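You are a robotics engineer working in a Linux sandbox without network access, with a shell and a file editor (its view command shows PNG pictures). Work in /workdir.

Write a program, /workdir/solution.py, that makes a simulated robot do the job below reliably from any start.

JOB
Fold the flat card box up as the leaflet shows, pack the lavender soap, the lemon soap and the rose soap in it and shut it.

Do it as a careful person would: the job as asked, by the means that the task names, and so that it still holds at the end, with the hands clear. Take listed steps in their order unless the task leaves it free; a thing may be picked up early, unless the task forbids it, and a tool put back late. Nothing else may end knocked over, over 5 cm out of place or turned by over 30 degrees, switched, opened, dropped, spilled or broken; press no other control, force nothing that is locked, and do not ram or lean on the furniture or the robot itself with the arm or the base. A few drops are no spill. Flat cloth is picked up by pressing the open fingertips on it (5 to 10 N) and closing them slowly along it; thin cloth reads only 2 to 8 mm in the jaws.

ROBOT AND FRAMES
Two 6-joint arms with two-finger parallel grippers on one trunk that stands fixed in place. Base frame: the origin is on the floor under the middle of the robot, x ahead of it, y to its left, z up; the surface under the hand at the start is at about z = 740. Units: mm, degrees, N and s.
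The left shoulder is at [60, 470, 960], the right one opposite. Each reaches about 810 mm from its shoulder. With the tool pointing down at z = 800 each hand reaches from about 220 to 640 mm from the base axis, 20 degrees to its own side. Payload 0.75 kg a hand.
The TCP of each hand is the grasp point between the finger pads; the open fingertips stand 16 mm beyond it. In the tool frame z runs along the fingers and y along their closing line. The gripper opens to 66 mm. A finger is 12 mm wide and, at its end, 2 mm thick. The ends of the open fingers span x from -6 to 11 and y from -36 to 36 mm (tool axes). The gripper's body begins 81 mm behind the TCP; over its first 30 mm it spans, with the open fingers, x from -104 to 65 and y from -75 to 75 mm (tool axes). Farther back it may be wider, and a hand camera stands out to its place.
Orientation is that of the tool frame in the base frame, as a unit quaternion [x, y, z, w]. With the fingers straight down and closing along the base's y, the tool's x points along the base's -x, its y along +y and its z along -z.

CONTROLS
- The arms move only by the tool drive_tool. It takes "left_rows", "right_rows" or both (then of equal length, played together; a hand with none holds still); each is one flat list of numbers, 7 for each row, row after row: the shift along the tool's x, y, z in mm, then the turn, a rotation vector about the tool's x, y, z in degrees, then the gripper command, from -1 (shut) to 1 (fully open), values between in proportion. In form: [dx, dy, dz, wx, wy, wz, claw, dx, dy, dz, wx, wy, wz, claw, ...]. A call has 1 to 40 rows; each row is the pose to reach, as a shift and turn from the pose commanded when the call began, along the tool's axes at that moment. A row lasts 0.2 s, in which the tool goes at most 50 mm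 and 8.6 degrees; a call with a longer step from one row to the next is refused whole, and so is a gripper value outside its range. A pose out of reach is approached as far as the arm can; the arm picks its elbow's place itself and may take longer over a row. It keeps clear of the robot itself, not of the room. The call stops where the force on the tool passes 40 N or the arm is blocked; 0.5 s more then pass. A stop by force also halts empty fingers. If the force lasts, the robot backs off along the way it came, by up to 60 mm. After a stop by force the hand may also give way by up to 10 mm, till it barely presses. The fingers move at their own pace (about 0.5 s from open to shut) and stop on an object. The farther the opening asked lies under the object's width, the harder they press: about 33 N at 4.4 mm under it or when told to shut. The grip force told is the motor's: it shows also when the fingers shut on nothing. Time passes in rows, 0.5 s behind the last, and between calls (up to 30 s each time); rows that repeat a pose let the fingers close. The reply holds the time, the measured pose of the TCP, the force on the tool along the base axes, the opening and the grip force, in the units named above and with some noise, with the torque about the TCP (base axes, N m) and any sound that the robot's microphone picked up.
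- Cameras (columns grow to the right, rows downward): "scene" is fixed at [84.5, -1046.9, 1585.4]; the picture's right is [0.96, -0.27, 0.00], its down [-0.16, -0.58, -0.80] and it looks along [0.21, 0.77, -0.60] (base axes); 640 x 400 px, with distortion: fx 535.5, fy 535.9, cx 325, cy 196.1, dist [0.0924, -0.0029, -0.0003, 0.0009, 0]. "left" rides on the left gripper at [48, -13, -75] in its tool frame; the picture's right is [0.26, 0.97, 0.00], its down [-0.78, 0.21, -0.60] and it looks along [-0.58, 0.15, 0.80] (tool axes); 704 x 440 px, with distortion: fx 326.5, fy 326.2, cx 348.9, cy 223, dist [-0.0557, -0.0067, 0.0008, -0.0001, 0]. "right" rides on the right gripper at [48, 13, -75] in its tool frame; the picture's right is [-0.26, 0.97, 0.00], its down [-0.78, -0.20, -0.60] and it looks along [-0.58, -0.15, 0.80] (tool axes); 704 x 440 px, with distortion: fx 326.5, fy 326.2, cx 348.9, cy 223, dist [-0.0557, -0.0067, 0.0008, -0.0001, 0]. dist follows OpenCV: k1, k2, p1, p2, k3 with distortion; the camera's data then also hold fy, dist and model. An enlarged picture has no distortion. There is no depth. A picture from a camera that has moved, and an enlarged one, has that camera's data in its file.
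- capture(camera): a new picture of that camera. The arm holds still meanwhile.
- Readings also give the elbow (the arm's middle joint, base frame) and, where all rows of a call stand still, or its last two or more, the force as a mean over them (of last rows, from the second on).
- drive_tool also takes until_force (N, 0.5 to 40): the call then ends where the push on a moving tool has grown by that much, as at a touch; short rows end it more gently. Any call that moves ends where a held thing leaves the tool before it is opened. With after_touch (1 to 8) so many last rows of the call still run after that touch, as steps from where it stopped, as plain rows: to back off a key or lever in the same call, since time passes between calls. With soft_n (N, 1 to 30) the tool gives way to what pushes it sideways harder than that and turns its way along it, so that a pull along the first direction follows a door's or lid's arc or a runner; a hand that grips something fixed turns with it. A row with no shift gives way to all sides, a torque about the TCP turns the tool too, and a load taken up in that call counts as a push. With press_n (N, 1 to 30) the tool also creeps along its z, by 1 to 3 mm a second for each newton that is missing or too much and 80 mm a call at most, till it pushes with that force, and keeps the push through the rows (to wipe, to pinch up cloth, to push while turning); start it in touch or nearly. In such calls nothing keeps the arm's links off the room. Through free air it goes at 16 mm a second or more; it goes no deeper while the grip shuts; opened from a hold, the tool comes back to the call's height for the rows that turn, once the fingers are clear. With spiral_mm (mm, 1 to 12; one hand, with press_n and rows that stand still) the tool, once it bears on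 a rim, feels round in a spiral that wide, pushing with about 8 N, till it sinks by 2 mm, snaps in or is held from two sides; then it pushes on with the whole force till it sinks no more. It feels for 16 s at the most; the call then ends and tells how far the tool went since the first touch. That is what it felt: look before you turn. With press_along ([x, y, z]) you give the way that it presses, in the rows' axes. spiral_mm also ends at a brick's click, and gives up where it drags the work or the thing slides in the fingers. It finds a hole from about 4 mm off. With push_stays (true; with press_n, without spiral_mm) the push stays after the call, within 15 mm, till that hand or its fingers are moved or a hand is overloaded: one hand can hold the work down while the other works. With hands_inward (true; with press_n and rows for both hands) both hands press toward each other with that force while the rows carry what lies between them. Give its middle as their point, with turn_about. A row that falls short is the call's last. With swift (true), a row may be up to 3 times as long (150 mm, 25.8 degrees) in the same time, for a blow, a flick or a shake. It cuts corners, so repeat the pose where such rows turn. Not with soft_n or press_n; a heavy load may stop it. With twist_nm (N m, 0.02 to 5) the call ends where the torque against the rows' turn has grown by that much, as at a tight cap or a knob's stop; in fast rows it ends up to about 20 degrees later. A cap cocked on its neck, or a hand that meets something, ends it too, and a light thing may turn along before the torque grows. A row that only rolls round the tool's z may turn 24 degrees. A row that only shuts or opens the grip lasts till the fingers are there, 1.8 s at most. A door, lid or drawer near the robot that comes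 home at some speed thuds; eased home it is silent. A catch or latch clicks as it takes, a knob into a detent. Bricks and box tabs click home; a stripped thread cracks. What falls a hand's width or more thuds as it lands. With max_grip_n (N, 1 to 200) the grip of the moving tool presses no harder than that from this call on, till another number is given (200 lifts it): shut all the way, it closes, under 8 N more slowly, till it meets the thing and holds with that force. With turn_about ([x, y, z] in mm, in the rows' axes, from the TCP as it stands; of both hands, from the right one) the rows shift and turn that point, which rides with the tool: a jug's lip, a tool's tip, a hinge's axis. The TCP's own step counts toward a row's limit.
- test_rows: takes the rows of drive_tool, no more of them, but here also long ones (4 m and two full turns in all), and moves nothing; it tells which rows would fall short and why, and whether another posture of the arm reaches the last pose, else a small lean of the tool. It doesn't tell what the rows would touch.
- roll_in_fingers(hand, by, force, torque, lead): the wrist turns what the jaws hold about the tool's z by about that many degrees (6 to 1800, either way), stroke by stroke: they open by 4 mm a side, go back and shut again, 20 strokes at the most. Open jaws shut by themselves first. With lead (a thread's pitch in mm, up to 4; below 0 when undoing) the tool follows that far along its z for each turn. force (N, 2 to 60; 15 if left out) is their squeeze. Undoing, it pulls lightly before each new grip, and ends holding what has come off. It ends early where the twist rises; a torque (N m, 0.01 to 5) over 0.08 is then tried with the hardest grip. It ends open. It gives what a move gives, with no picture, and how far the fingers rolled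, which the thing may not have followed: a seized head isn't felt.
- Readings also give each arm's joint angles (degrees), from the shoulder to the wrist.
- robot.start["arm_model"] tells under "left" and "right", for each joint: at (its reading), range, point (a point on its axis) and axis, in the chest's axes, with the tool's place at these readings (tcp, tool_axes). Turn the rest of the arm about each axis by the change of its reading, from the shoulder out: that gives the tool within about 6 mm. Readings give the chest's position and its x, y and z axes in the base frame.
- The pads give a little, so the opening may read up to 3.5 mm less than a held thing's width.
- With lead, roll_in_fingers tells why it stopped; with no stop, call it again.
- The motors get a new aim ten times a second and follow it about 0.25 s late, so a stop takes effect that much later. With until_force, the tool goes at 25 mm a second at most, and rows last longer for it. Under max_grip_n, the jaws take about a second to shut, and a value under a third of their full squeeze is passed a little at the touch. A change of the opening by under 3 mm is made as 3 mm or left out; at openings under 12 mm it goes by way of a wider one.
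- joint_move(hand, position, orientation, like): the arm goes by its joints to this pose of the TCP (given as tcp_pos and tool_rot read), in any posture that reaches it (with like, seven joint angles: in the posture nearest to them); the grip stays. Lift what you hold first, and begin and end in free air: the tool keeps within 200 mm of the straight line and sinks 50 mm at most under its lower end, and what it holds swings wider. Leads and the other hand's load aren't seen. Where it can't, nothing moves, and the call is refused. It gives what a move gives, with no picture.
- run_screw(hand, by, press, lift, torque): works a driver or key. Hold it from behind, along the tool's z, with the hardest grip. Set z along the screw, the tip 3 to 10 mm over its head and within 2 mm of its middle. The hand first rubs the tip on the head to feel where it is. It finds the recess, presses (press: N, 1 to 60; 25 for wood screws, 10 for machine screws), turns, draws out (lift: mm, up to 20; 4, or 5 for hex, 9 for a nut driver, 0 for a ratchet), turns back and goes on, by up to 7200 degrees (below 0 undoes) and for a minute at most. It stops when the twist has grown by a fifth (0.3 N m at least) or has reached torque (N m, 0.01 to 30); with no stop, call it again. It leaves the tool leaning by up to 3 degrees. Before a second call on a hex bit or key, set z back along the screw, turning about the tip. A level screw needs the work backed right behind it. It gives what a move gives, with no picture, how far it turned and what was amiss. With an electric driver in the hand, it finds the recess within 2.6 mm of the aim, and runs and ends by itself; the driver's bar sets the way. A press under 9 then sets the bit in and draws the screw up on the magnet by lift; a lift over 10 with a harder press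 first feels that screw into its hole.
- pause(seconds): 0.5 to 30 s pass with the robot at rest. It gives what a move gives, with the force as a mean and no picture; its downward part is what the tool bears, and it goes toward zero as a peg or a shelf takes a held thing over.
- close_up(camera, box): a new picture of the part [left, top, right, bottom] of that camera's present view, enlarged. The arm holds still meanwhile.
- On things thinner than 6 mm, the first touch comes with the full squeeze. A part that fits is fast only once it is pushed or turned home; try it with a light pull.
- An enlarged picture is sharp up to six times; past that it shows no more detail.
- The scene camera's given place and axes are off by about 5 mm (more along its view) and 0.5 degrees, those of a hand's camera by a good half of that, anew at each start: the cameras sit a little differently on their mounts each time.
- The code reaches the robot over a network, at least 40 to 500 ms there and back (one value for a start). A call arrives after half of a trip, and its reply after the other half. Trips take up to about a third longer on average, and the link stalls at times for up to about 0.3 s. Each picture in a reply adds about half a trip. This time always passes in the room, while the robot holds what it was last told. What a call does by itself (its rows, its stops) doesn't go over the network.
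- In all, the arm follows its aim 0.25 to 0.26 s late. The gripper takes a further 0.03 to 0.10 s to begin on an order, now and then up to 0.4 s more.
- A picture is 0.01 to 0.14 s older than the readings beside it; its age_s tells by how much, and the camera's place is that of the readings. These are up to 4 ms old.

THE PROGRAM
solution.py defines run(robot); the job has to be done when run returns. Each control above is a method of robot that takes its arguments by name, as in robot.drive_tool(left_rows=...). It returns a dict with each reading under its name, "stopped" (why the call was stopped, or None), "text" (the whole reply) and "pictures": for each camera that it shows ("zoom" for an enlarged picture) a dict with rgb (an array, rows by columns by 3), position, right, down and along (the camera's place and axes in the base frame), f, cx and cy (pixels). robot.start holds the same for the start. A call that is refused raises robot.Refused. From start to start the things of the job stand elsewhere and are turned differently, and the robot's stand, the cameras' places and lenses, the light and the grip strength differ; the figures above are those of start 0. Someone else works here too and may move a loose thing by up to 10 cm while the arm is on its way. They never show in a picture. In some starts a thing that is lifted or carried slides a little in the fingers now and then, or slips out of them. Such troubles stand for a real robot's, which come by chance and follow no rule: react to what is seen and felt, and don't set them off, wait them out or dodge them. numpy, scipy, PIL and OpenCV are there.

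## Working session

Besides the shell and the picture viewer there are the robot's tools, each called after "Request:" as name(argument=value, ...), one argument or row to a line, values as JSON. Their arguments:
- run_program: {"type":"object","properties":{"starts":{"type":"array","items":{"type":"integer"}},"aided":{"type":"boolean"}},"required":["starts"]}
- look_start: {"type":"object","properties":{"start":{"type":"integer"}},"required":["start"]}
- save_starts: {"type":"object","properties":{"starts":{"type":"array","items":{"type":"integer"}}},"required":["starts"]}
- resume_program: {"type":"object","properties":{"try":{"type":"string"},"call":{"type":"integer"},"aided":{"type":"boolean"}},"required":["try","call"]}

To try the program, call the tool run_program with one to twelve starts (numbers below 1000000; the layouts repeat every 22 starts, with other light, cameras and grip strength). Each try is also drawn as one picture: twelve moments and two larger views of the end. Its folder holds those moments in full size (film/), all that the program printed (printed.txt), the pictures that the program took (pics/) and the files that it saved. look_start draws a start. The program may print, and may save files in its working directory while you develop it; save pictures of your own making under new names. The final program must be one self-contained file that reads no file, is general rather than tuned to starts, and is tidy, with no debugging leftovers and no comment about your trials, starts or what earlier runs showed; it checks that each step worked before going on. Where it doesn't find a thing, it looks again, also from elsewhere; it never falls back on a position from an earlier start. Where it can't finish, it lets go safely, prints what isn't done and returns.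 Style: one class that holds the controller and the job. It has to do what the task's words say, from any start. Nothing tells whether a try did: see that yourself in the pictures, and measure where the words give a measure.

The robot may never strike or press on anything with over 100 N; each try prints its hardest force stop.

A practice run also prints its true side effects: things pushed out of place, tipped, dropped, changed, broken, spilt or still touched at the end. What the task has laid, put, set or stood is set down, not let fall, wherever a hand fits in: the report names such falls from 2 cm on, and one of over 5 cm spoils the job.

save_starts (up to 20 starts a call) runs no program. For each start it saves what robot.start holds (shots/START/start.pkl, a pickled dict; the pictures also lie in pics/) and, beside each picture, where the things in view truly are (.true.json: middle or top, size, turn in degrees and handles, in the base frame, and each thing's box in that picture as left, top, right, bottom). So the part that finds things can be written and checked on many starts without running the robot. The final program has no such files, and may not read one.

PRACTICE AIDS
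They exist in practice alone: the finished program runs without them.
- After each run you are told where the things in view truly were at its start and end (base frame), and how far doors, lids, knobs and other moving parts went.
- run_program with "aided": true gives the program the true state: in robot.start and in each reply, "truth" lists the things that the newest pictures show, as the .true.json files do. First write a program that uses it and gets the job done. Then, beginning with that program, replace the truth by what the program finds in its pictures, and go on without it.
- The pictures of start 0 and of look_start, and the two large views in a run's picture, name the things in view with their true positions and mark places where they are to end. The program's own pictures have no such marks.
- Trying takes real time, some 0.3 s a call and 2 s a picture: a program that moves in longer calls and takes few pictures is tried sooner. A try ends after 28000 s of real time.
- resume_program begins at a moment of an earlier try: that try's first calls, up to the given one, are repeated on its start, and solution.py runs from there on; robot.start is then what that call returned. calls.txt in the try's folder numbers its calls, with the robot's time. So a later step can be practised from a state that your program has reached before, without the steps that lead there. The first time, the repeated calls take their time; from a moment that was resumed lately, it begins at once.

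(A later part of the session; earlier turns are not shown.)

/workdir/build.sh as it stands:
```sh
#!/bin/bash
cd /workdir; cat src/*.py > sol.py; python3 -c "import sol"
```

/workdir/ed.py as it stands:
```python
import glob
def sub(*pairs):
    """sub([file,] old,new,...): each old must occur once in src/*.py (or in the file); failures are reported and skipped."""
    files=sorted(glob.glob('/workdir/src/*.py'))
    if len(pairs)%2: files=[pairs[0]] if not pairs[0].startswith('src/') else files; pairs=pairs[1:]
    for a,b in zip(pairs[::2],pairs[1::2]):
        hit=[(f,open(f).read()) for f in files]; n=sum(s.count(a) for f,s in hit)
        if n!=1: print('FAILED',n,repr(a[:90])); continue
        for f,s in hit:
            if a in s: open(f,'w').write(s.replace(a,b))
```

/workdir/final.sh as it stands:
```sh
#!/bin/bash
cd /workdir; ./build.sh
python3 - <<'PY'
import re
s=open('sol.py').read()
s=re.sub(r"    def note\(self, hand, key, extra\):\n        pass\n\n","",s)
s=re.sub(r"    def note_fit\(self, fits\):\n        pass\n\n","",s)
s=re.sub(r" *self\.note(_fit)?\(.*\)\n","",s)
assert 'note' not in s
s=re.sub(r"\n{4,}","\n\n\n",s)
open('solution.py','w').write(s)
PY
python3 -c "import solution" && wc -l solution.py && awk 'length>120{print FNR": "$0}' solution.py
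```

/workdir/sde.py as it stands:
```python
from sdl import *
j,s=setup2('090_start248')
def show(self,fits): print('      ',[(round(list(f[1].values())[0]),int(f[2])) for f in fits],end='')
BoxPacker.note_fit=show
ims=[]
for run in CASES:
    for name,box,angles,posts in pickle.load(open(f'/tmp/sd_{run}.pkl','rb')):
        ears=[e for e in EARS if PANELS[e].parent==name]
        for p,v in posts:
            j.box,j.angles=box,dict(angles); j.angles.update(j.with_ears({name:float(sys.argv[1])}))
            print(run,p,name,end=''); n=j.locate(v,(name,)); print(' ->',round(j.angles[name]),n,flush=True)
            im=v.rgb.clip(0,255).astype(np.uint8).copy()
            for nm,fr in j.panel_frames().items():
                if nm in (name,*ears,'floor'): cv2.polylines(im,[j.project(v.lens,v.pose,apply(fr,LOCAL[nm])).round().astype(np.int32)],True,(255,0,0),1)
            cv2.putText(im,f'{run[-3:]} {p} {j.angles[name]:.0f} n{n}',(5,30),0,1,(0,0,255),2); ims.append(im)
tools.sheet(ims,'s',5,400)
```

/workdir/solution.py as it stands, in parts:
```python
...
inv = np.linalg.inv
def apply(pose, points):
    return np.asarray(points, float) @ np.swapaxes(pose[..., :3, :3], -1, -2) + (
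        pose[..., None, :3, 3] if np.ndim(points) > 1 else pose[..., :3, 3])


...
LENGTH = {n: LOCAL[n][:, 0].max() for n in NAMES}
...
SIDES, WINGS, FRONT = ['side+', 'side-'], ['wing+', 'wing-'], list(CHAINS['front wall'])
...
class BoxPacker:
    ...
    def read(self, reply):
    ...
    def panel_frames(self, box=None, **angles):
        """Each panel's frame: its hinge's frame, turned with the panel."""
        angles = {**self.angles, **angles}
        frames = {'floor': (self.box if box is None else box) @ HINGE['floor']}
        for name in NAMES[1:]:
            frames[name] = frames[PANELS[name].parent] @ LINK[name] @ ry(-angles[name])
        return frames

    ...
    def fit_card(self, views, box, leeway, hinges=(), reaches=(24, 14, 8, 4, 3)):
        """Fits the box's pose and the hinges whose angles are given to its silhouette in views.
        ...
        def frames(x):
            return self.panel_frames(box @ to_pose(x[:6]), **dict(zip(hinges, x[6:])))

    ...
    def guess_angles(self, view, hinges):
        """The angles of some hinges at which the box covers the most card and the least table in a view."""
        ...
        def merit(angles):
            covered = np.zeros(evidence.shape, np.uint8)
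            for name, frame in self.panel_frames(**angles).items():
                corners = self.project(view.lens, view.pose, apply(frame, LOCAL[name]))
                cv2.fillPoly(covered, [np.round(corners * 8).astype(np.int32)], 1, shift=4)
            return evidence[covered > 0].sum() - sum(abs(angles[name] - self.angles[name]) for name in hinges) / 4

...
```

```bash
cd /workdir && python3 - <<'E'
from ed import sub
sub('''        leeway, expected = [15, 15, .3, .1, .1, 4], {name: self.angles[name] for name in hinges}
        fits = [self.fit_card([view], self.box, leeway, guess, (10, 6, 4, 3))
                for guess in [expected] + [self.guess_angles(view, hinges)] * bool(hinges)]
        likely = max(fits, key=lambda fit: fit[2])[1]
''','''        def merit(fit):
            """A side cannot sink into the table, and stays as expected where the view tells nothing of it."""
            return fit[2] - sum(abs(fit[1][name] - expected[name]) / 20 + 999 * (fit[1][name] < -6) for name in sides)

        leeway, expected = [15, 15, .3, .1, .1, 4], {name: self.angles[name] for name in hinges}
        sides = [name for name in hinges if name in SIDES]
        guesses = [expected] + [self.guess_angles(view, hinges)] * bool(hinges) + [{name: 0.} for name in sides]
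        fits = [self.fit_card([view], self.box, leeway, guess, (10, 6, 4, 3)) for guess in guesses]
        likely = max(fits, key=merit)[1]
''')
sub("        box, angles, agreeing = max(fits, key=lambda fit: fit[2])\n","        box, angles, agreeing = max(fits, key=merit)\n")
sub('''            local = apply(inv(self.panel_frames()[hinges[-1]]), eyes) - [LENGTH[hinges[-1]], 0, 0]
''','''            frames = self.panel_frames(**{name: 90 for name in SIDES if name in hinges})
            local = apply(inv(frames[hinges[-1]]), eyes) - [LENGTH[hinges[-1]], 0, 0]
''')
E
./final.sh; python3 sde.py 91.5 > /tmp/a.txt & python3 sde.py 0 > /tmp/b.txt; wait; paste <(sed 's/\[.*\]//' /tmp/a.txt) <(sed 's/.*\]//' /tmp/b.txt); sed -n '/def raise_side/,/def turn_in_ear/p;/    def look/,/not to be seen/p' solution.py
```

```text
1853 solution.py
090_start248 127_left side-        -> 0 188	 -> 0 188
090_start248 133_right side-        -> -1 173	 -> -1 173
090_start248 161_left side-        -> 50 97	 -> 50 97
090_start248 164_left side-        -> 46 137	 -> 46 137
090_start248 169_right side-        -> 86 138	 -> 44 142
090_start248 193_left side-        -> 80 83	 -> 76 83
090_start248 199_right side-        -> 92 120	 -> 0 120
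090_start248 088_right side+        -> 93 124	 -> 93 124
089_start227 127_left side-        -> -3 100	 -> -3 100
089_start227 130_left side-        -> -1 196	 -> -1 196
089_start227 136_right side-        -> 0 125	 -> 0 125
089_start227 286_left side-        -> 92 115	 -> 92 115
089_start227 088_right side+        -> 92 131	 -> 92 131
089_start237 127_left side-        -> 35 70	 -> 10 69
089_start237 129_left side-        -> 32 112	 -> 32 112
089_start237 136_right side-        -> 92 125	 -> 0 125
089_start237 159_left side-        -> 93 119	 -> 93 119
089_start237 088_right side+        -> 93 132	 -> 93 132
086_start207 129_left side-        -> 6 150	 -> 6 150
086_start207 135_right side-        -> 4 181	 -> 4 181
086_start207 164_left side-        -> 94 96	 -> 94 93
086_start207 166_left side-        -> 94 148	 -> 94 148
086_start207 090_right side+        -> 94 142	 -> 94 142
090_start246 090_left side+        -> 86 112	 -> 86 112
090_start246 093_left side+        -> 85 201	 -> 85 201
090_start246 132_right side-        -> 94 149	 -> 94 149
090_start254 087_right side+        -> 95 125	 -> 95 125
090_start254 127_left side-        -> 98 91	 -> 98 91
    def lookup(grid, points):
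        """A map's values under points."""
        index = np.moveaxis(np.nan_to_num(points[..., :2] - MAP[0, 0, :2]), -1, 0) / CELL
        return map_coordinates(grid, index, order=1, mode='nearest')


    # ------------------------------------------------------------------ seeing

    @staticmethod
    def camera_pose(picture):
        pose = shift(*picture['position'])
        pose[:3, :3] = np.transpose([picture['right'], picture['down'], picture['along']])
        return pose

    @staticmethod
    def lens(picture):
        return np.array([[picture['f'], 0, picture['cx']], [0, picture.get('fy', picture['f']), picture['cy']],
                         [0, 0, 1]])

    def develop(self, picture, pose):
        """Straightens a picture and tells the green table from the tan card, whatever the colour cast."""
        lens = self.lens(picture)
        rgb = cv2.undistort(np.ascontiguousarray(picture['rgb']), lens, np.array(picture.get('dist', np.zeros(5))))
        rgb = cv2.GaussianBlur(rgb.astype(np.float32), (0, 0), .7)
        red, green, blue = np.moveaxis(rgb, -1, 0)
        warmth, yellowness = (red - green) / (red + green + 1), (green - blue) / (green + blue + 1)
        plain = (yellowness > .045) & (yellowness < .3) & (green > .5 * np.percentile(green, 85))
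        warmth -= np.percentile(warmth[plain], 8) if plain.any() else 0
        return View(rgb, lens, pose, warmth, plain & (warmth < .03), plain & (warmth > .04) & (warmth < .22))

    def capture(self, camera):
        picture = self.robot.capture(camera=camera)['pictures'][camera]
        if camera not in HANDS:
            return self.develop(picture, self.camera_pose(picture) @ self.squint)
        self.joints[camera] = self.ik(camera, self.camera_pose(picture) @ inv(self.mount0[camera]))
        return self.develop(picture, self.tool(camera) @ self.mount[camera])

    @staticmethod
    def project(lens, pose, points):
        local = apply(inv(pose), points)
        return local[..., :2] / np.maximum(local[..., 2:], 10) * lens.diagonal()[:2] + lens[:2, 2]

    @staticmethod
    def sample(image, pixels):
        return map_coordinates(image.astype(np.float32), [pixels[..., 1], pixels[..., 0]], order=1)

    def from_above(self, view, image):
        """An image of a view, laid on the map of the table."""
        points = MAP.reshape(-1, 3) + (self.box[2, 3] - TABLE) * UP
        return self.sample(image, self.project(view.lens, view.pose, points)).reshape(MAP.shape[:2])

    def footprint(self, box, eye=1e6 * UP):
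        """The squares of the map that the card hides from an eye."""
        covered = np.zeros(MAP.shape[:2], np.uint8)
        for name, frame in self.panel_frames(box).items():
            rays = apply(frame, LOCAL[name]) - eye
            corners = eye + rays * (box[2, 3] - eye[2]) / np.minimum(rays[:, 2:], -30)
            cv2.fillPoly(covered, [np.round((corners - MAP[0, 0])[:, 1::-1] / CELL * 16).astype(np.int32)], 1, shift=4)
        return covered > 0

    def find_card(self, views, headings, within=np.inf):
        """The pose in which the card's outline best parts card from table in these views, and how well."""
        near = np.linalg.norm(MAP - self.box[:3, 3], axis=-1) < within
        seen = sum(self.from_above(v, v.card) - self.from_above(v, v.table) for v in views).clip(-1, 1)
        middle, half, found = np.array(MAP.shape[:2]) // 2, 85, []
        eye = views[0].pose[:3, 3] - self.box[:3, 3] + MAP[tuple(middle)]
        for turn in headings:
            depth = distance_map(~self.footprint(shift(*MAP[tuple(middle)]) @ rz(turn), eye))
            depth = depth[middle[0] - half:middle[0] + half + 1, middle[1] - half:middle[1] + half + 1]
            pattern = np.where(abs(depth) < 35, np.sign(depth), .1 * (depth > 0))
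            score = cv2.filter2D(seen, -1, pattern, borderType=cv2.BORDER_CONSTANT) / abs(pattern).sum()
            best = np.unravel_index((score * near).argmax(), score.shape)
            found.append((score[best], turn, *MAP[best][:2]))
        score, turn, x, y = max(found)
        return shift(x, y, self.box[2, 3]) @ rz(turn), score

    def rim(self, frames, points=RIM_POINT, chosen=slice(None)):
        """Points given in the frames of the rim's panels, in the base frame."""
        return apply(np.array(list(frames.values()))[RIM_PANEL[chosen]], points[:, None])[:, 0]

    def silhouette(self, view, frames):
        """The rim's samples on the card's silhouette: numbers, points, pixels and outward normals."""
        def pixels(points):
            return self.project(view.lens, view.pose, self.rim(frames, points))

        middle, face = pixels(RIM_POINT), np.array([0, 0, CARD / 2])
        normals = unit((pixels(RIM_POINT + RIM_ALONG) - middle)[:, ::-1] * [1, -1])
        normals *= np.sign(((pixels(RIM_POINT + RIM_OUT) - middle) * normals).sum(1))[:, None]
        points = RIM_POINT + face * np.sign(((pixels(RIM_POINT + face) - middle) * normals).sum(1))[:, None]
        covered = np.zeros(view.warmth.shape, np.uint8)
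        for name, frame in frames.items():
            corners = self.project(view.lens, view.pose, apply(frame, np.vstack([LOCAL[name] + face,
                                                                                 LOCAL[name] - face])))
            cv2.fillConvexPoly(covered, cv2.convexHull(np.round(corners).astype(np.int32)), 1)
        places = pixels(points)
        free = sum(self.sample(covered, places + step * normals) for step in (3, 6)) == 0
        chosen = np.flatnonzero(free & (places > 0).all(1) & (places < covered.shape[::-1]).all(1))
        return chosen, points[chosen], places[chosen], normals[chosen]

    def borders(self, view, frames, reach):
        """Pairs the silhouette's samples with borders of card and table within reach."""
        chosen, points, places, normals = self.silhouette(view, frames)
        steps = np.arange(-reach - 4, reach + 4.1, .5)
        lines = places[:, None] + normals[:, None] * steps[:, None]
        warmth = self.sample(view.warmth, lines)
        drop = (warmth[:, 6:-10] - warmth[:, 10:-6]) * (
            self.sample(view.card, lines[:, :-16]) * self.sample(view.table, lines[:, 16:]) > .5)
        best, row = drop[:, 1:-1].argmax(1) + 1, np.arange(len(drop))
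        before, peak, after = (drop[row, best + k] for k in (-1, 0, 1))
        offsets = steps[best + 8] + np.clip((before - after) / (4 * (before - 2 * peak + after) - 1e-9), -.25, .25)
        good = peak > .015
        return chosen[good], points[good], (places + normals * offsets[:, None])[good], normals[good]

    @staticmethod
    def with_ears(angles):
        """Adds to the angles of sides those of their ears, which the floor turns outward as a side is bent far over."""
        return {**angles, **{ear: np.clip(3.7 * (84 - angles[PANELS[ear].parent]), -37, 0)
                             for ear in EARS if PANELS[ear].parent in angles}}

    def fit_card(self, views, box, leeway, hinges=(), reaches=(24, 14, 8, 4, 3)):
        """Fits the box's pose and the hinges whose angles are given to its silhouette in views.

        leeway says how far the pose may stray in each of its six ways.
        Returns the pose, the angles and the number of samples that agree."""
        guess = np.r_[np.zeros(6), [hinges[name] for name in hinges]]
        spread, x, errors = np.r_[leeway, np.full(len(hinges), 15)], guess, np.zeros(0)

        def frames(x):
            return self.panel_frames(box @ to_pose(x[:6]), **self.with_ears(dict(zip(hinges, x[6:]))))

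        def residuals(x):
            placed = frames(x)
            return np.concatenate([((self.project(v.lens, v.pose, self.rim(placed, points, chosen)) - pixels)
                                    * normals).sum(1) for v, (chosen, points, pixels, normals) in zip(views, pairs)])

        for reach in reaches:
            pairs = [self.borders(view, frames(x), reach) for view in views]
            soft = max(reach / 6, .5)
            x = least_squares(lambda x: np.r_[np.arcsinh(residuals(x) / soft) * 2, (x - guess) / spread * 3], x,
                              loss='cauchy' if reach < 20 else 'linear', f_scale=3, x_scale=spread, max_nfev=12).x
            errors = residuals(x)
        agreeing = (abs(errors) < 1.2).sum() * (abs(x - guess)[6:] < 25).all()
        return box @ to_pose(x[:6]), dict(zip(hinges, x[6:])), agreeing

    def viewpoints(self, hand, points, near=210, far=330, count=2000):
        """Free postures in which a hand's camera faces points, and the share of them that each sees."""
        middle, uniform, other = points.mean(0), self.random.uniform, OTHER[hand]
        poses = pointing(heading(middle - SHOULDER[hand]) + uniform(-75, 75, count), uniform(0, 55, count),
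                         uniform(-170, 170, count))
        cameras = poses @ self.mount[hand]
        gaze = unit(cameras[:, :3, 2] - uniform(0, .3, (count, 1)) * cameras[:, :3, 1])
        poses[:, :3, 3] = (middle + uniform(-30, 30, (count, 3)) - gaze * uniform(near, far, (count, 1))
                           - cameras[:, :3, 3])
        q = self.ik(hand, poses)
        q = q[(self.ease(q) > 8) & (gaze[:, 2] < -.65)]
        q = q[np.minimum(self.clearance(hand, q, OPEN, self.panel_frames()), self.apart(hand, q, OPEN)) > 35]
        cameras, (lens, size) = self.fk(hand, q) @ self.mount[hand], self.optics[hand]
        pixels = self.project(lens, cameras, points)
        seen = ((pixels > 10) & (pixels < np.subtract(size, 10))).all(-1)
        eyes = cameras[:, None, :3, 3]
        rays = points - eyes
        seen &= (eyes + rays * (PLATE_TOP - eyes[..., 2:]) / rays[..., 2:])[..., 0] > PLATE_FRONT
        seen &= points[:, 0] > PLATE_FRONT
        seen &= (pixels[..., 1] < .62 * size[1]) | (abs(pixels[..., 0] / size[0] - .5) < .1)
        own, radii = self.spheres(hand, q, OPEN)
        for centres, sizes in ((own[:, :len(FINGERS)], radii[:len(FINGERS)] + 3),
                               self.spheres(other, self.wanted(other), self.gap[other])):
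            along = np.maximum(unit(rays) @ np.swapaxes(centres - eyes, -1, -2), 0)
            seen &= (((centres - eyes) ** 2).sum(-1)[:, None] - along ** 2 > sizes ** 2).all(-1)
        return q, seen.mean(1)

    def outer_rim(self):
        """Some points of the card's silhouette as seen from straight above."""
        frames = self.panel_frames()
        points = self.rim(frames)
        return points[self.lookup(distance_map(~self.footprint(self.box)), points) < 6][::5]

    def survey(self, hand, count=7):
        """Pictures of the flat blank from postures that differ much, each with its hand and the joints' readings."""
        q, share = self.viewpoints(hand, self.outer_rim())
        q = q[share > .7 * share.max(initial=0)]
        if len(q) < count:
            raise Trouble('the blank cannot be seen well enough')
        chosen = [q[q[:, 5].argmin()]]
        while len(chosen) < count:
            chosen.append(q[np.linalg.norm((q[:, None] - chosen) * [2, 1.5, 1, 1, 1, .6], axis=-1).min(1).argmax()])
        shots = []
        for posture in sorted(chosen, key=lambda posture: posture[5]):
            self.travel(hand, Way(self.fk(hand, posture), OPEN))
            view = self.capture(hand)
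            shots.append((hand, self.joints[hand], view))
        self.park(hand)
        return shots

    def sight(self, shots, rough):
        """The shots that show the blank near where it is thought to lie, each with the blank's pose from its camera."""
        sightings = []
        for hand, q, view in shots:
            view, box = view._replace(pose=self.fk(hand, q + self.offset[hand]) @ self.mount[hand]), self.box
            if rough:
                box, _ = self.find_card([view], heading(box[:3, 0]) + np.arange(-12, 13, 3), 120)
            box, _, agreeing = self.fit_card([view], box, [100, 100, 50, 20, 20, 30],
                                             reaches=(36, 24) * rough + (14, 8, 4, 3, 3))
            if agreeing > 80 and (abs(to_vector(inv(self.box) @ box)) < [100, 100, 50, 12, 12, 15]).all():
                sightings.append((hand, q, view, inv(view.pose) @ box))
        return sightings

    def reconcile(self, shots):
        """Calibrates by a survey, first roughly and then finely; returns the sightings that agree."""
        for rough in (True, False):
            sightings = self.sight(shots, rough)
            errors = self.calibrate(sightings) if sightings else np.zeros(0)
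        sightings = [sighting for sighting, error in zip(sightings, errors) if error < 12]
        if min(sum(sighting[0] == hand for sighting in sightings) for hand in HANDS) < 5 or np.median(errors) > 4.5:
            self.offset, self.mount = {hand: np.zeros(6) for hand in HANDS}, dict(self.mount0)
            raise Trouble('the cameras do not agree on where the blank lies')
        return sightings

    def calibrate(self, sightings, touches=()):
        """Finds the joints' offsets, the cameras' mounts and the blank's pose that explain what was seen and felt.

        Returns how badly each sighting fits."""
        ahead, start = shift(0, 0, 150), self.box

        def unpack(x):
            self.box = start @ shift(*x[:3]) @ rz(x[3])
            for hand, (offset, mount) in zip(HANDS, x[4:].reshape(2, 2, 6)):
                self.offset[hand], self.mount[hand] = offset, self.mount0[hand] @ to_pose(mount)
< truncated lines 258-377 >
... self.lookup(self.top, tips) + 5)
        q, commanded, margins = self.postures(hand, box @ poses, gaps, forces @ box[:3, :3].T, panels)
        loaded = (commanded + self.offset[hand] - q)[..., 1] < -.55
        margins = np.minimum(margins, np.where(loaded, np.maximum((q[..., 2] - 22) / 4.5, 4.1), np.inf))
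        return q, commanded, np.minimum(margins, np.maximum(ground, tips[..., 2] - box[2, 3] - BOARD)).min(1)

    def best_plan(self, box, step, enough=10.):
        """The first way of doing a step that leaves enough margin, or else the widest."""
        best, options = Plan(), step.options
        card = min(self.card_room(box, **key.angles) for key in options[0][0][::2])
        still = {name: frame for name, frame in self.panel_frames(box).items() if name not in step.moving}
        poses, gaps, forces = (np.array([[key[i] for key in keys] for keys, _ in options]) for i in range(3))
        for hand in sorted(HANDS, key=lambda hand: hand in self.holding) if card > 0 else ():
            q = self.ik(hand, box @ poses)
            reached = np.flatnonzero((self.ease(q).min(1) > best.margin) & (abs(np.diff(q, axis=1)).max((1, 2)) < 120))
            for some in (slice(3, None, 9), slice(None)):
                q, commanded, margins = self.key_margins(hand, box, poses[reached, some], gaps[reached, some],
                                                         forces[reached, some], still)
                reached, q, commanded, margins = (a[margins > best.margin] for a in (reached, q, commanded, margins))
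            margins, known = np.minimum(margins, min(card, enough)), {}
            for i in np.argsort(-margins, kind='stable')[:40]:
                keys, spots = options[reached[i]]
                held = [key for key in keys if key.held]
                if margins[i] <= best.margin:
                    break
                if not held:
                    best = Plan(margins[i], hand, keys, hinges=step.hinges)
                    break
                if str(spots) not in known:
                    known[str(spots)] = self.holds(OTHER[hand], box, spots, held, step.moving)
                holds, room, true, pressed = known[str(spots)]
                own, forced = self.spheres(hand, q[i], gaps[reached[i]])[0], self.spheres(hand, commanded[i], OPEN)[0]
                live = np.arange(len(holds))
                room = np.minimum(room, margins[i])
                for k in sorted(range(len(held)), key=lambda k: (len(held) - k - 1) % 5):
                    room[live] = np.min([room[live], self.between(true[live], own[k]) - 6,
                                         self.between(pressed[live], forced[k], links_only=True)], axis=0)
                    live = live[room[live] > best.margin]
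                if len(live):
                    pick = live[room[live].argmax()]
                    best = Plan(room[pick], hand, keys, holds[pick], not spots, step.hinges)
            if best.margin >= enough:
                break
        return best

    def any_plan(self, box, steps):
        """A plan for the first of some steps that leaves enough margin, or else for the widest."""
        best = Plan()
        for step in steps:
            if best.margin < 10:
                best = max(best, self.best_plan(box, step), key=lambda plan: plan.margin)
        return best

    # ------------------------------------------------------------------ working on the card

    def press(self, hand, pose, force):
        """Sets shut fingers down in a pose given in the box's frame, and presses."""
        pose = self.box @ pose
        self.travel(hand, Way(shift(0, 0, 25) @ pose, 0))
        self.move({hand: [Way(shift(0, 0, 3) @ pose, 0)]})
        self.move({hand: [Way(pose, 0, -2 * UP), Way(pose, 0, -force * UP)]}, speed=15)
        self.holding[hand], self.pinching[hand] = pose, False

    def pinch(self, hand, pose):
        """Takes an upright wall from above, in a pose given in the box's frame."""
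        pose = self.box @ pose
        self.travel(hand, Way(shift(0, 0, 50) @ pose, 36))
        self.move({hand: [Way(pose, 36), Way(pose, 0), Way(pose, 0)]}, max_grip_n=200)
        self.holding[hand], self.pinching[hand] = pose, True
        self.check_grip(hand, (SINGLE[0], DOUBLE[1]))

    def check_grip(self, hand, wanted):
        if not wanted[0] < self.reply[hand + '_opening'] < wanted[1]:
            raise Trouble(f'the {hand} hand does not hold the card as it should')

    def let_go(self, *hands):
        """Takes hands that hold the card off it."""
        for hand in hands or HANDS:
            if self.holding.pop(hand, None) is not None:
                self.watched = False
                pose, (gap, rise) = self.tool(hand), (30, 50) if self.pinching[hand] else (0, 25)
                self.move({hand: [Way(pose, 0), Way(pose, gap), Way(shift(0, 0, rise) @ pose, gap)]})

    def touch_floor(self, hand):
        """The joints' readings with the fingertips resting on the box's floor."""
        poses = self.presses(hand, self.box, [(30, 0), (30, 50), (-30, 50)], 400, tilt=35)
        margin = self.postures(hand, poses, 0, np.zeros(3), tips=10)[2] - 200 * poses[:, 2, 2]
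        self.press(hand, inv(self.box) @ poses[margin.argmax()], force=6)
        joints = self.joints[hand]
        self.let_go()
        self.park(hand)
        return joints

    def spare_arm(self, hand, way, before):
        """Fits a waypoint to an outstretched arm.

        Its friction reads as a force, so it may push less; and its shoulder cannot rise under load,
        so the tool tilts a little and the elbow lifts instead."""
        tip, q = apply(way.pose, TIP), self.ik(hand, way.pose)
        pivot, shares = shift(*tip) @ rz(heading(tip - SHOULDER[hand])), np.linspace(.5, 1, 21)
        readings = np.outer(shares, way.force) + min(21, 1000 / q[2]) * pivot[:3, 0] - 5 * UP
        way = way._replace(force=way.force * shares[np.linalg.norm(readings, axis=1) < 31].max(initial=.5))
        if not self.yielding(hand, q, way.force)[1] < -.4:
            return way
        tilts = np.linspace(-4, 4, 161)
        poses = pivot @ ry(tilts) @ inv(pivot) @ way.pose
        q = self.ik(hand, poses)
        rise = np.maximum(self.ik(hand, before)[1] - q[:, 1], 0)
        return way._replace(pose=poses[(abs(tilts) + np.where(self.ease(q) > 0, 20 * rise, 999)).argmin()])

    def follow(self, hand, keys):
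        """Takes a hand through keys, making up for its lag by more force, while the other braces the card."""
        other, turn, extra, pending, braces = OTHER[hand], self.box[:3, :3], 0., [], []
        self.watched = False
        for number, (key, following) in enumerate(zip(keys, keys[1:] + [None])):
            if not key.speed:
                self.read(self.robot.pause(seconds=5))
                continue
            if not key.held and other in self.holding:
                self.let_go(other)
                self.park(other)
            track = np.zeros(3) if key.track is None else turn @ key.track
            pending.append(self.spare_arm(hand, Way(self.box @ key.pose, key.gap, turn @ key.force + extra * track),
                                          pending[-1].pose if pending else self.fk(hand, self.wanted(hand))))
            if other in self.holding:
                pivot = self.box @ shift(0, np.sign(key.tip) * PANELS['front wall'].hinge[1], 0)
                pressure = self.pressure(keys[number:], self.pinching[other])
                braces.append(Way(pivot @ rx(-key.tip) @ inv(pivot) @ self.holding[other], 0,
                                  self.bracing(pending[-1].force, pressure, key.tip)))
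            if (key.track is None and not key.grip and following
                    and (following.speed, following.squeeze) == (key.speed, key.squeeze)):
                continue
            self.move({hand: pending, other: braces} if braces else {hand: pending}, key.speed, max_grip_n=key.squeeze)
            if key.grip:
                self.check_grip(hand, key.grip)
            self.angles.update(key.angles)
            if key.track is not None:
                q, tip = self.wanted(hand), apply(pending[-1].pose, TIP)
                give = (apply(self.fk(hand, q + self.yielding(hand, q, track)), TIP) - tip) @ track
                lag = (tip - apply(self.tool(hand), TIP)) @ track
                extra = np.clip(extra + .8 * lag / give, -2, 8)
                if lag > key.jam:
                    raise Jam('the card is jammed')
            pending, braces = [], []

    def perform(self, plan):
        """Lets one hand hold the card, makes sure of its place, and takes the other through the plan's keys."""
        other, planned, self.doubtful = OTHER[plan.hand], self.box, plan.hinges
        self.let_go(plan.hand)
        if plan.hold is None:
            self.let_go(other)
            self.park(other)
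        elif other not in self.holding or abs(self.holding[other] - self.box @ plan.hold).max() > .01:
            self.let_go(other)
            if min(self.apart(other, np.array([self.wanted(other), self.ik(other, self.box @ plan.hold)]), OPEN)) < 60:
                self.park(*HANDS if self.tool(other)[2, 3] > self.tool(plan.hand)[2, 3] else [plan.hand])
            if plan.pinch:
                self.pinch(other, plan.hold)
            else:
                self.press(other, plan.hold, self.pressure(plan.keys, False))
        if not self.watched:
            self.look(plan.hand)
        if np.linalg.norm(to_vector(inv(planned) @ self.box) * [1, 1, 1, 2, 2, 2]) > 14:
            raise Trouble('the box has left its place')
        self.travel(plan.hand, Way(self.box @ plan.keys[0].pose, plan.keys[0].gap))
        self.follow(plan.hand, plan.keys)

    def view_from(self, hand, points, judge=None, **limits):
        """Takes a free hand to where its camera sees points well, and takes a picture."""
        q, share = self.viewpoints(hand, points, **limits)
        if not len(q):
            raise Trouble('there is no place to look from')
        merit = share - np.linalg.norm((q - self.wanted(hand)) * [2, 2, 1.5, 1, 1, 1], axis=1) / 1200
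        if judge:
            merit += judge((self.fk(hand, q) @ self.mount[hand])[:, :3, 3])
        self.travel(hand, Way(self.fk(hand, q[merit.argmax()]), OPEN))
        return self.capture(hand)

    def guess_angles(self, view, hinges):
        """The angles of some hinges at which the box covers the most card and the least table in a view."""
        evidence = view.card[::2, ::2].astype(int) - view.table[::2, ::2]

        def merit(angles):
            covered = np.zeros(evidence.shape, np.uint8)
            for name, frame in self.panel_frames(**self.with_ears(angles)).items():
                corners = self.project(view.lens, view.pose, apply(frame, LOCAL[name]))
                cv2.fillPoly(covered, [np.round(corners * 8).astype(np.int32)], 1, shift=4)
            return evidence[covered > 0].sum() - sum(abs(angles[name] - self.angles[name]) for name in hinges) / 4

        ranges = [range(-40 * (name in EARS), 105, 4 * len(hinges)) for name in hinges]
        return max((dict(zip(hinges, angles)) for angles in product(*ranges)), key=merit)

    def locate(self, view, hinges=(), least=50):
        """Corrects the box's pose and some hinges from a view, if so many samples agree; returns how many do."""
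        def merit(fit):
            """A side cannot sink into the table, and stays as expected where the view tells nothing of it."""
            return fit[2] - sum(abs(fit[1][name] - expected[name]) / 20 + 999 * (fit[1][name] < -6) for name in sides)

        leeway, expected = [15, 15, .3, .1, .1, 4], {name: self.angles[name] for name in hinges}
        sides = [name for name in hinges if name in SIDES]
        guesses = [expected] + [self.guess_angles(view, hinges)] * bool(hinges) + [{name: 0.} for name in sides]
        fits = [self.fit_card([view], self.box, leeway, guess, (10, 6, 4, 3)) for guess in guesses]
        likely = max(fits, key=merit)[1]
        self.angles.update(self.with_ears(likely))
        found = self.find_card([view], heading(self.box[:3, 0]) + np.arange(-30, 31, 3))[0]
        fits += [self.fit_card([view], box, leeway, likely) for box in (self.box, found)]
        box, angles, agreeing = max(fits, key=merit)
        if agreeing >= least:
            self.box = shift(*box[:2, 3], self.box[2, 3]) @ rz(heading(box[:3, 0]))
        self.angles.update(self.with_ears(angles if agreeing >= least else expected))
        return agreeing

    def look(self, hand, *hinges):
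        """Looks at the card with a free hand, and measures its place and the angles of some hinges."""
        def telling(eyes):
            """A wall is best seen from within and the shut lid from behind: then the edge stands against the table."""
            merit = -sum(np.exp(-np.linalg.norm(eyes - view.pose[:3, 3], axis=1) / 80) for view in views) / 2
            if not hinges:
                return merit
            frames = self.panel_frames(**{name: 90 for name in SIDES if name in hinges})
            local = apply(inv(frames[hinges[-1]]), eyes) - [LENGTH[hinges[-1]], 0, 0]
            best = -140 if hinges[-1] == 'lid' and self.angles['lid'] > 70 else 28
            return merit - np.maximum(abs(heading(local[:, ::2]) - best) - 14, 0) / 40

        views, most = [], 0
        for enough in (90, 70, 50, 50):
            points = self.outer_rim()
            if hinges:
                own = np.isin(RIM_PANEL, [NAMES.index(name) for name in CHAINS.get(hinges[0], hinges)])
                points = np.vstack([points[::2], *(self.rim(self.panel_frames(**{hinges[0]: angle}))[own][::5]
                                                   for angle in (0, self.angles[hinges[0]]))])
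            views.append(self.view_from(hand, points, telling))
            most = max(most, self.locate(views[-1], hinges, max(most, 50)))
            if most >= enough:
                self.looker, self.watched = hand, OTHER[hand] in self.holding
                return
            if most < 50 and OTHER[hand] not in self.holding:
                self.park(hand)
                box, score = self.find_card([self.capture('scene')], heading(self.box[:3, 0]) + np.arange(-60, 61, 4))
                self.box = box if score > .25 else self.box
        raise Trouble('the box is not to be seen')
    def raise_side(self, name):
        """Bends a side far over, so that it springs back to upright; the floor turns its ears outward."""
        ears = [ear for ear in EARS if PANELS[ear].parent == name]
        if self.angles[name] < 86:
            push = 14 + 2 * min(self.again, 2)
            hand = self.fold(Step(self.wall_options(name, 156, 90, push, 5.5), [name, *ears], [name]))
            self.angles.update(self.with_ears({name: 91.5}))
            self.look(hand, name)
        self.angles[name] = min(self.angles[name], 92.)
        self.expect(84, name)

    def turn_in_ear(self):
```

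```bash
cd /workdir && cp solution.py sol_091.py && python -m py_compile solution.py && wc -l solution.py && diff sol_090.py solution.py | head -150
```

```text
1853 solution.py
687a688,693
>     @staticmethod
>     def with_ears(angles):
>         """Adds to the angles of sides those of their ears, which the floor turns outward as a side is bent far over."""
>         return {**angles, **{ear: np.clip(3.7 * (84 - angles[PANELS[ear].parent]), -37, 0)
>                              for ear in EARS if PANELS[ear].parent in angles}}
> 
697c703
<             return self.panel_frames(box @ to_pose(x[:6]), **dict(zip(hinges, x[6:])))
---
>             return self.panel_frames(box @ to_pose(x[:6]), **self.with_ears(dict(zip(hinges, x[6:]))))
1100c1106
<             for name, frame in self.panel_frames(**angles).items():
---
>             for name, frame in self.panel_frames(**self.with_ears(angles)).items():
1109a1116,1119
>         def merit(fit):
>             """A side cannot sink into the table, and stays as expected where the view tells nothing of it."""
>             return fit[2] - sum(abs(fit[1][name] - expected[name]) / 20 + 999 * (fit[1][name] < -6) for name in sides)
> 
1111,1114c1121,1125
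<         fits = [self.fit_card([view], self.box, leeway, guess, (10, 6, 4, 3))
<                 for guess in [expected] + [self.guess_angles(view, hinges)] * bool(hinges)]
<         likely = max(fits, key=lambda fit: fit[2])[1]
<         self.angles.update(likely)
---
>         sides = [name for name in hinges if name in SIDES]
>         guesses = [expected] + [self.guess_angles(view, hinges)] * bool(hinges) + [{name: 0.} for name in sides]
>         fits = [self.fit_card([view], self.box, leeway, guess, (10, 6, 4, 3)) for guess in guesses]
>         likely = max(fits, key=merit)[1]
>         self.angles.update(self.with_ears(likely))
1117c1128
<         box, angles, agreeing = max(fits, key=lambda fit: fit[2])
---
>         box, angles, agreeing = max(fits, key=merit)
1120c1131
<         self.angles.update(angles if agreeing >= least else expected)
---
>         self.angles.update(self.with_ears(angles if agreeing >= least else expected))
1130c1141,1142
<             local = apply(inv(self.panel_frames()[hinges[-1]]), eyes) - [LENGTH[hinges[-1]], 0, 0]
---
>             frames = self.panel_frames(**{name: 90 for name in SIDES if name in hinges})
>             local = apply(inv(frames[hinges[-1]]), eyes) - [LENGTH[hinges[-1]], 0, 0]
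1696c1708
<             self.angles.update(dict.fromkeys(ears, -28.))
---
>             self.angles.update(self.with_ears({name: 91.5}))
1698d1709
<         self.angles.update(dict.fromkeys(ears, np.clip(3.7 * (84 - self.angles[name]), -37, 0)))
```

```bash
cd /workdir && cat final.sh; grep -n "print(\|open(\|imwrite\|pickle\|truth\|\.save\|start [0-9]" solution.py; awk 'prev=="" && $0=="" {print NR} {prev=$0}' solution.py | tr '\n' ' '; sed -n 1680,1712p solution.py; python -m pyflakes solution.py 2>&1 | head
```

```text
#!/bin/bash
cd /workdir; ./build.sh
python3 - <<'PY'
import re
s=open('sol.py').read()
s=re.sub(r"    def note\(self, hand, key, extra\):\n        pass\n\n","",s)
s=re.sub(r"    def note_fit\(self, fits\):\n        pass\n\n","",s)
s=re.sub(r" *self\.note(_fit)?\(.*\)\n","",s)
assert 'note' not in s
s=re.sub(r"\n{4,}","\n\n\n",s)
open('solution.py','w').write(s)
PY
python3 -c "import solution" && wc -l solution.py && awk 'length>120{print FNR": "$0}' solution.py
626:    def footprint(self, box, eye=1e6 * UP):
642:            depth = distance_map(~self.footprint(shift(*MAP[tuple(middle)]) @ rz(turn), eye))
750:        return points[self.lookup(distance_map(~self.footprint(self.box)), points) < 6][::5]
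823:        free, white = self.footprint(self.box), np.zeros(MAP.shape[:2], bool)
853:        self.tall = distance_map((distance_map(self.footprint(self.box)) > 90) & (MAP[..., 0] > PLATE_FRONT + 100))
1828:                print(f'Trouble: {trouble}')
1849:        print('Not done: ' + '; '.join(step[0] for step in steps) if steps else 'The box is folded, packed and shut.')
19 29 33 37 41 47 50 55 59 64 70 74 78 83 88 93 99 136 140 146 184 195 224 231 238 242 246 250 253 580 1851         """Swings the lid over with one hand, tucks the flap in with the other, and presses the lid home."""
        plan = self.arrange(self.lid_plan, Step(self.lid_options(), LID, LID[:2]))
        held_at, drop = self.box, np.clip(3 * (self.angles['back wall'] + self.angles['lid'] - 163), 0, 17)
        self.perform(plan._replace(keys=plan.keys[:-7]))
        self.tuck_flap(OTHER[plan.hand], held_at, *plan.keys[-8:-6], drop)
        self.follow(plan.hand, plan.keys[-6:])
        self.park(OTHER[plan.hand])
        return plan.hand

    # ------------------------------------------------------------------ the job

    def fold(self, *steps):
        """Makes one of these folds, whichever suits the box's place; returns the hand that made it."""
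        plan = self.arrange(self.any_plan, steps)
        self.perform(plan)
        return plan.hand

    def expect(self, least, *hinges):
        slope = sum(self.angles[name] for name in hinges)
        if slope < least:
            raise Trouble(f'the {hinges[-1]} has come to only {slope:.0f} degrees')

    def raise_side(self, name):
        """Bends a side far over, so that it springs back to upright; the floor turns its ears outward."""
        ears = [ear for ear in EARS if PANELS[ear].parent == name]
        if self.angles[name] < 86:
            push = 14 + 2 * min(self.again, 2)
            hand = self.fold(Step(self.wall_options(name, 156, 90, push, 5.5), [name, *ears], [name]))
            self.angles.update(self.with_ears({name: 91.5}))
            self.look(hand, name)
        self.angles[name] = min(self.angles[name], 92.)
        self.expect(84, name)
python3.13: No module named pyflakes
```

```bash
cd /workdir && sed -n 574,586p solution.py; grep -n "^    # ----" solution.py; python - <<'E'
s=open('solution.py').read()
import re
print(len(re.findall(r"\n\n\n    # ---",s)))
s=re.sub(r"\n\n\n    # ---","\n\n    # ---",s)
open('solution.py','w').write(s)
E
python -c "import solution" && cp solution.py sol_091.py && wc -l solution.py && sed -n 1,18p solution.py && sed -n 1800,1853p solution.py
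```

```text
    @staticmethod
    def lookup(grid, points):
        """A map's values under points."""
        index = np.moveaxis(np.nan_to_num(points[..., :2] - MAP[0, 0, :2]), -1, 0) / CELL
        return map_coordinates(grid, index, order=1, mode='nearest')


    # ------------------------------------------------------------------ seeing

    @staticmethod
    def camera_pose(picture):
        pose = shift(*picture['position'])
        pose[:3, :3] = np.transpose([picture['right'], picture['down'], picture['along']])
293:    # ------------------------------------------------------------------ kinematics
342:    # ------------------------------------------------------------------ driving the arms
425:    # ------------------------------------------------------------------ keeping clear
581:    # ------------------------------------------------------------------ seeing
859:    # ------------------------------------------------------------------ choosing how to do a step
975:    # ------------------------------------------------------------------ working on the card
1164:    # ------------------------------------------------------------------ the ways of folding
1336:    # ------------------------------------------------------------------ moving the box
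1422:    # ------------------------------------------------------------------ the soaps
1642:    # ------------------------------------------------------------------ shutting the lid
1689:    # ------------------------------------------------------------------ the job
1
1852 solution.py
"""Folds a flat card box as its leaflet shows, packs three soaps in it and shuts it.

Poses are 4 x 4 matrices in mm, angles are in degrees. The box's own frame lies under the middle
of its floor, with y toward the front wall and z up.
"""
import heapq
import re
from collections import namedtuple
from contextlib import suppress
from functools import partial
from itertools import product

import cv2
import numpy as np
from scipy.ndimage import distance_transform_edt, label, map_coordinates
from scipy.optimize import least_squares
from scipy.spatial.transform import Rotation

        for hand, pose in self.holding.items():
            with suppress(Trouble):
                if not self.pinching[hand] and not any(self.force[hand]):
                    self.move({hand: [Way(pose, 0, -13 * UP)]}, speed=15)
        waiting = sorted(HANDS, key=lambda hand: hand in self.holding)
        for hand in 2 * waiting:
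            with suppress(Trouble):
                if hand in waiting:
                    (self.let_go if hand in self.holding else self.back_off)(hand)
                    waiting.remove(hand)
        if self.load:
            self.set_down(*self.load)
        self.park(*HANDS)

    def attempt(self, step, tries=10):
        """Does a step, and after trouble begins it anew from a fresh look; tells whether it worked."""
        self.doubtful, self.overloads = (), 0
        for self.again in range(tries):
            try:
                if self.again:
                    self.withdraw()
                if self.again and self.room is not None:
                    crease = self.crease(self.doubtful[-1]) if self.doubtful else np.eye(4)
                    self.look(self.nearest_hand((self.box @ crease)[:3, 3]), *self.doubtful)
                step()
                return True
            except (Trouble, self.robot.Refused, *EMPTY_SEARCH) as trouble:
                print(f'Trouble: {trouble}')
        return False

    def steps(self):
        return [('find the blank', self.get_bearings),
                *(('raise a side', partial(self.raise_side, name)) for name in SIDES),
                *[('turn in an ear', self.turn_in_ear)] * len(EARS),
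                ('raise the front wall', self.raise_front),
                ('roll the inner wall over and click it home', self.roll_front),
                ('raise the back wall', self.raise_back),
                *[('fold a wing of the lid', self.fold_wing)] * len(WINGS),
                ('fold the flap', self.fold_flap),
                ('pack the soaps', self.pack_soaps),
                ('shut the lid', self.shut)]

    def do_job(self):
        steps = self.steps()
        while steps and self.attempt(steps[0][1]):
            steps.pop(0)
        with suppress(Trouble, self.robot.Refused, *EMPTY_SEARCH):
            self.withdraw()
        print('Not done: ' + '; '.join(step[0] for step in steps) if steps else 'The box is folded, packed and shut.')


def run(robot):
    BoxPacker(robot).do_job()
```

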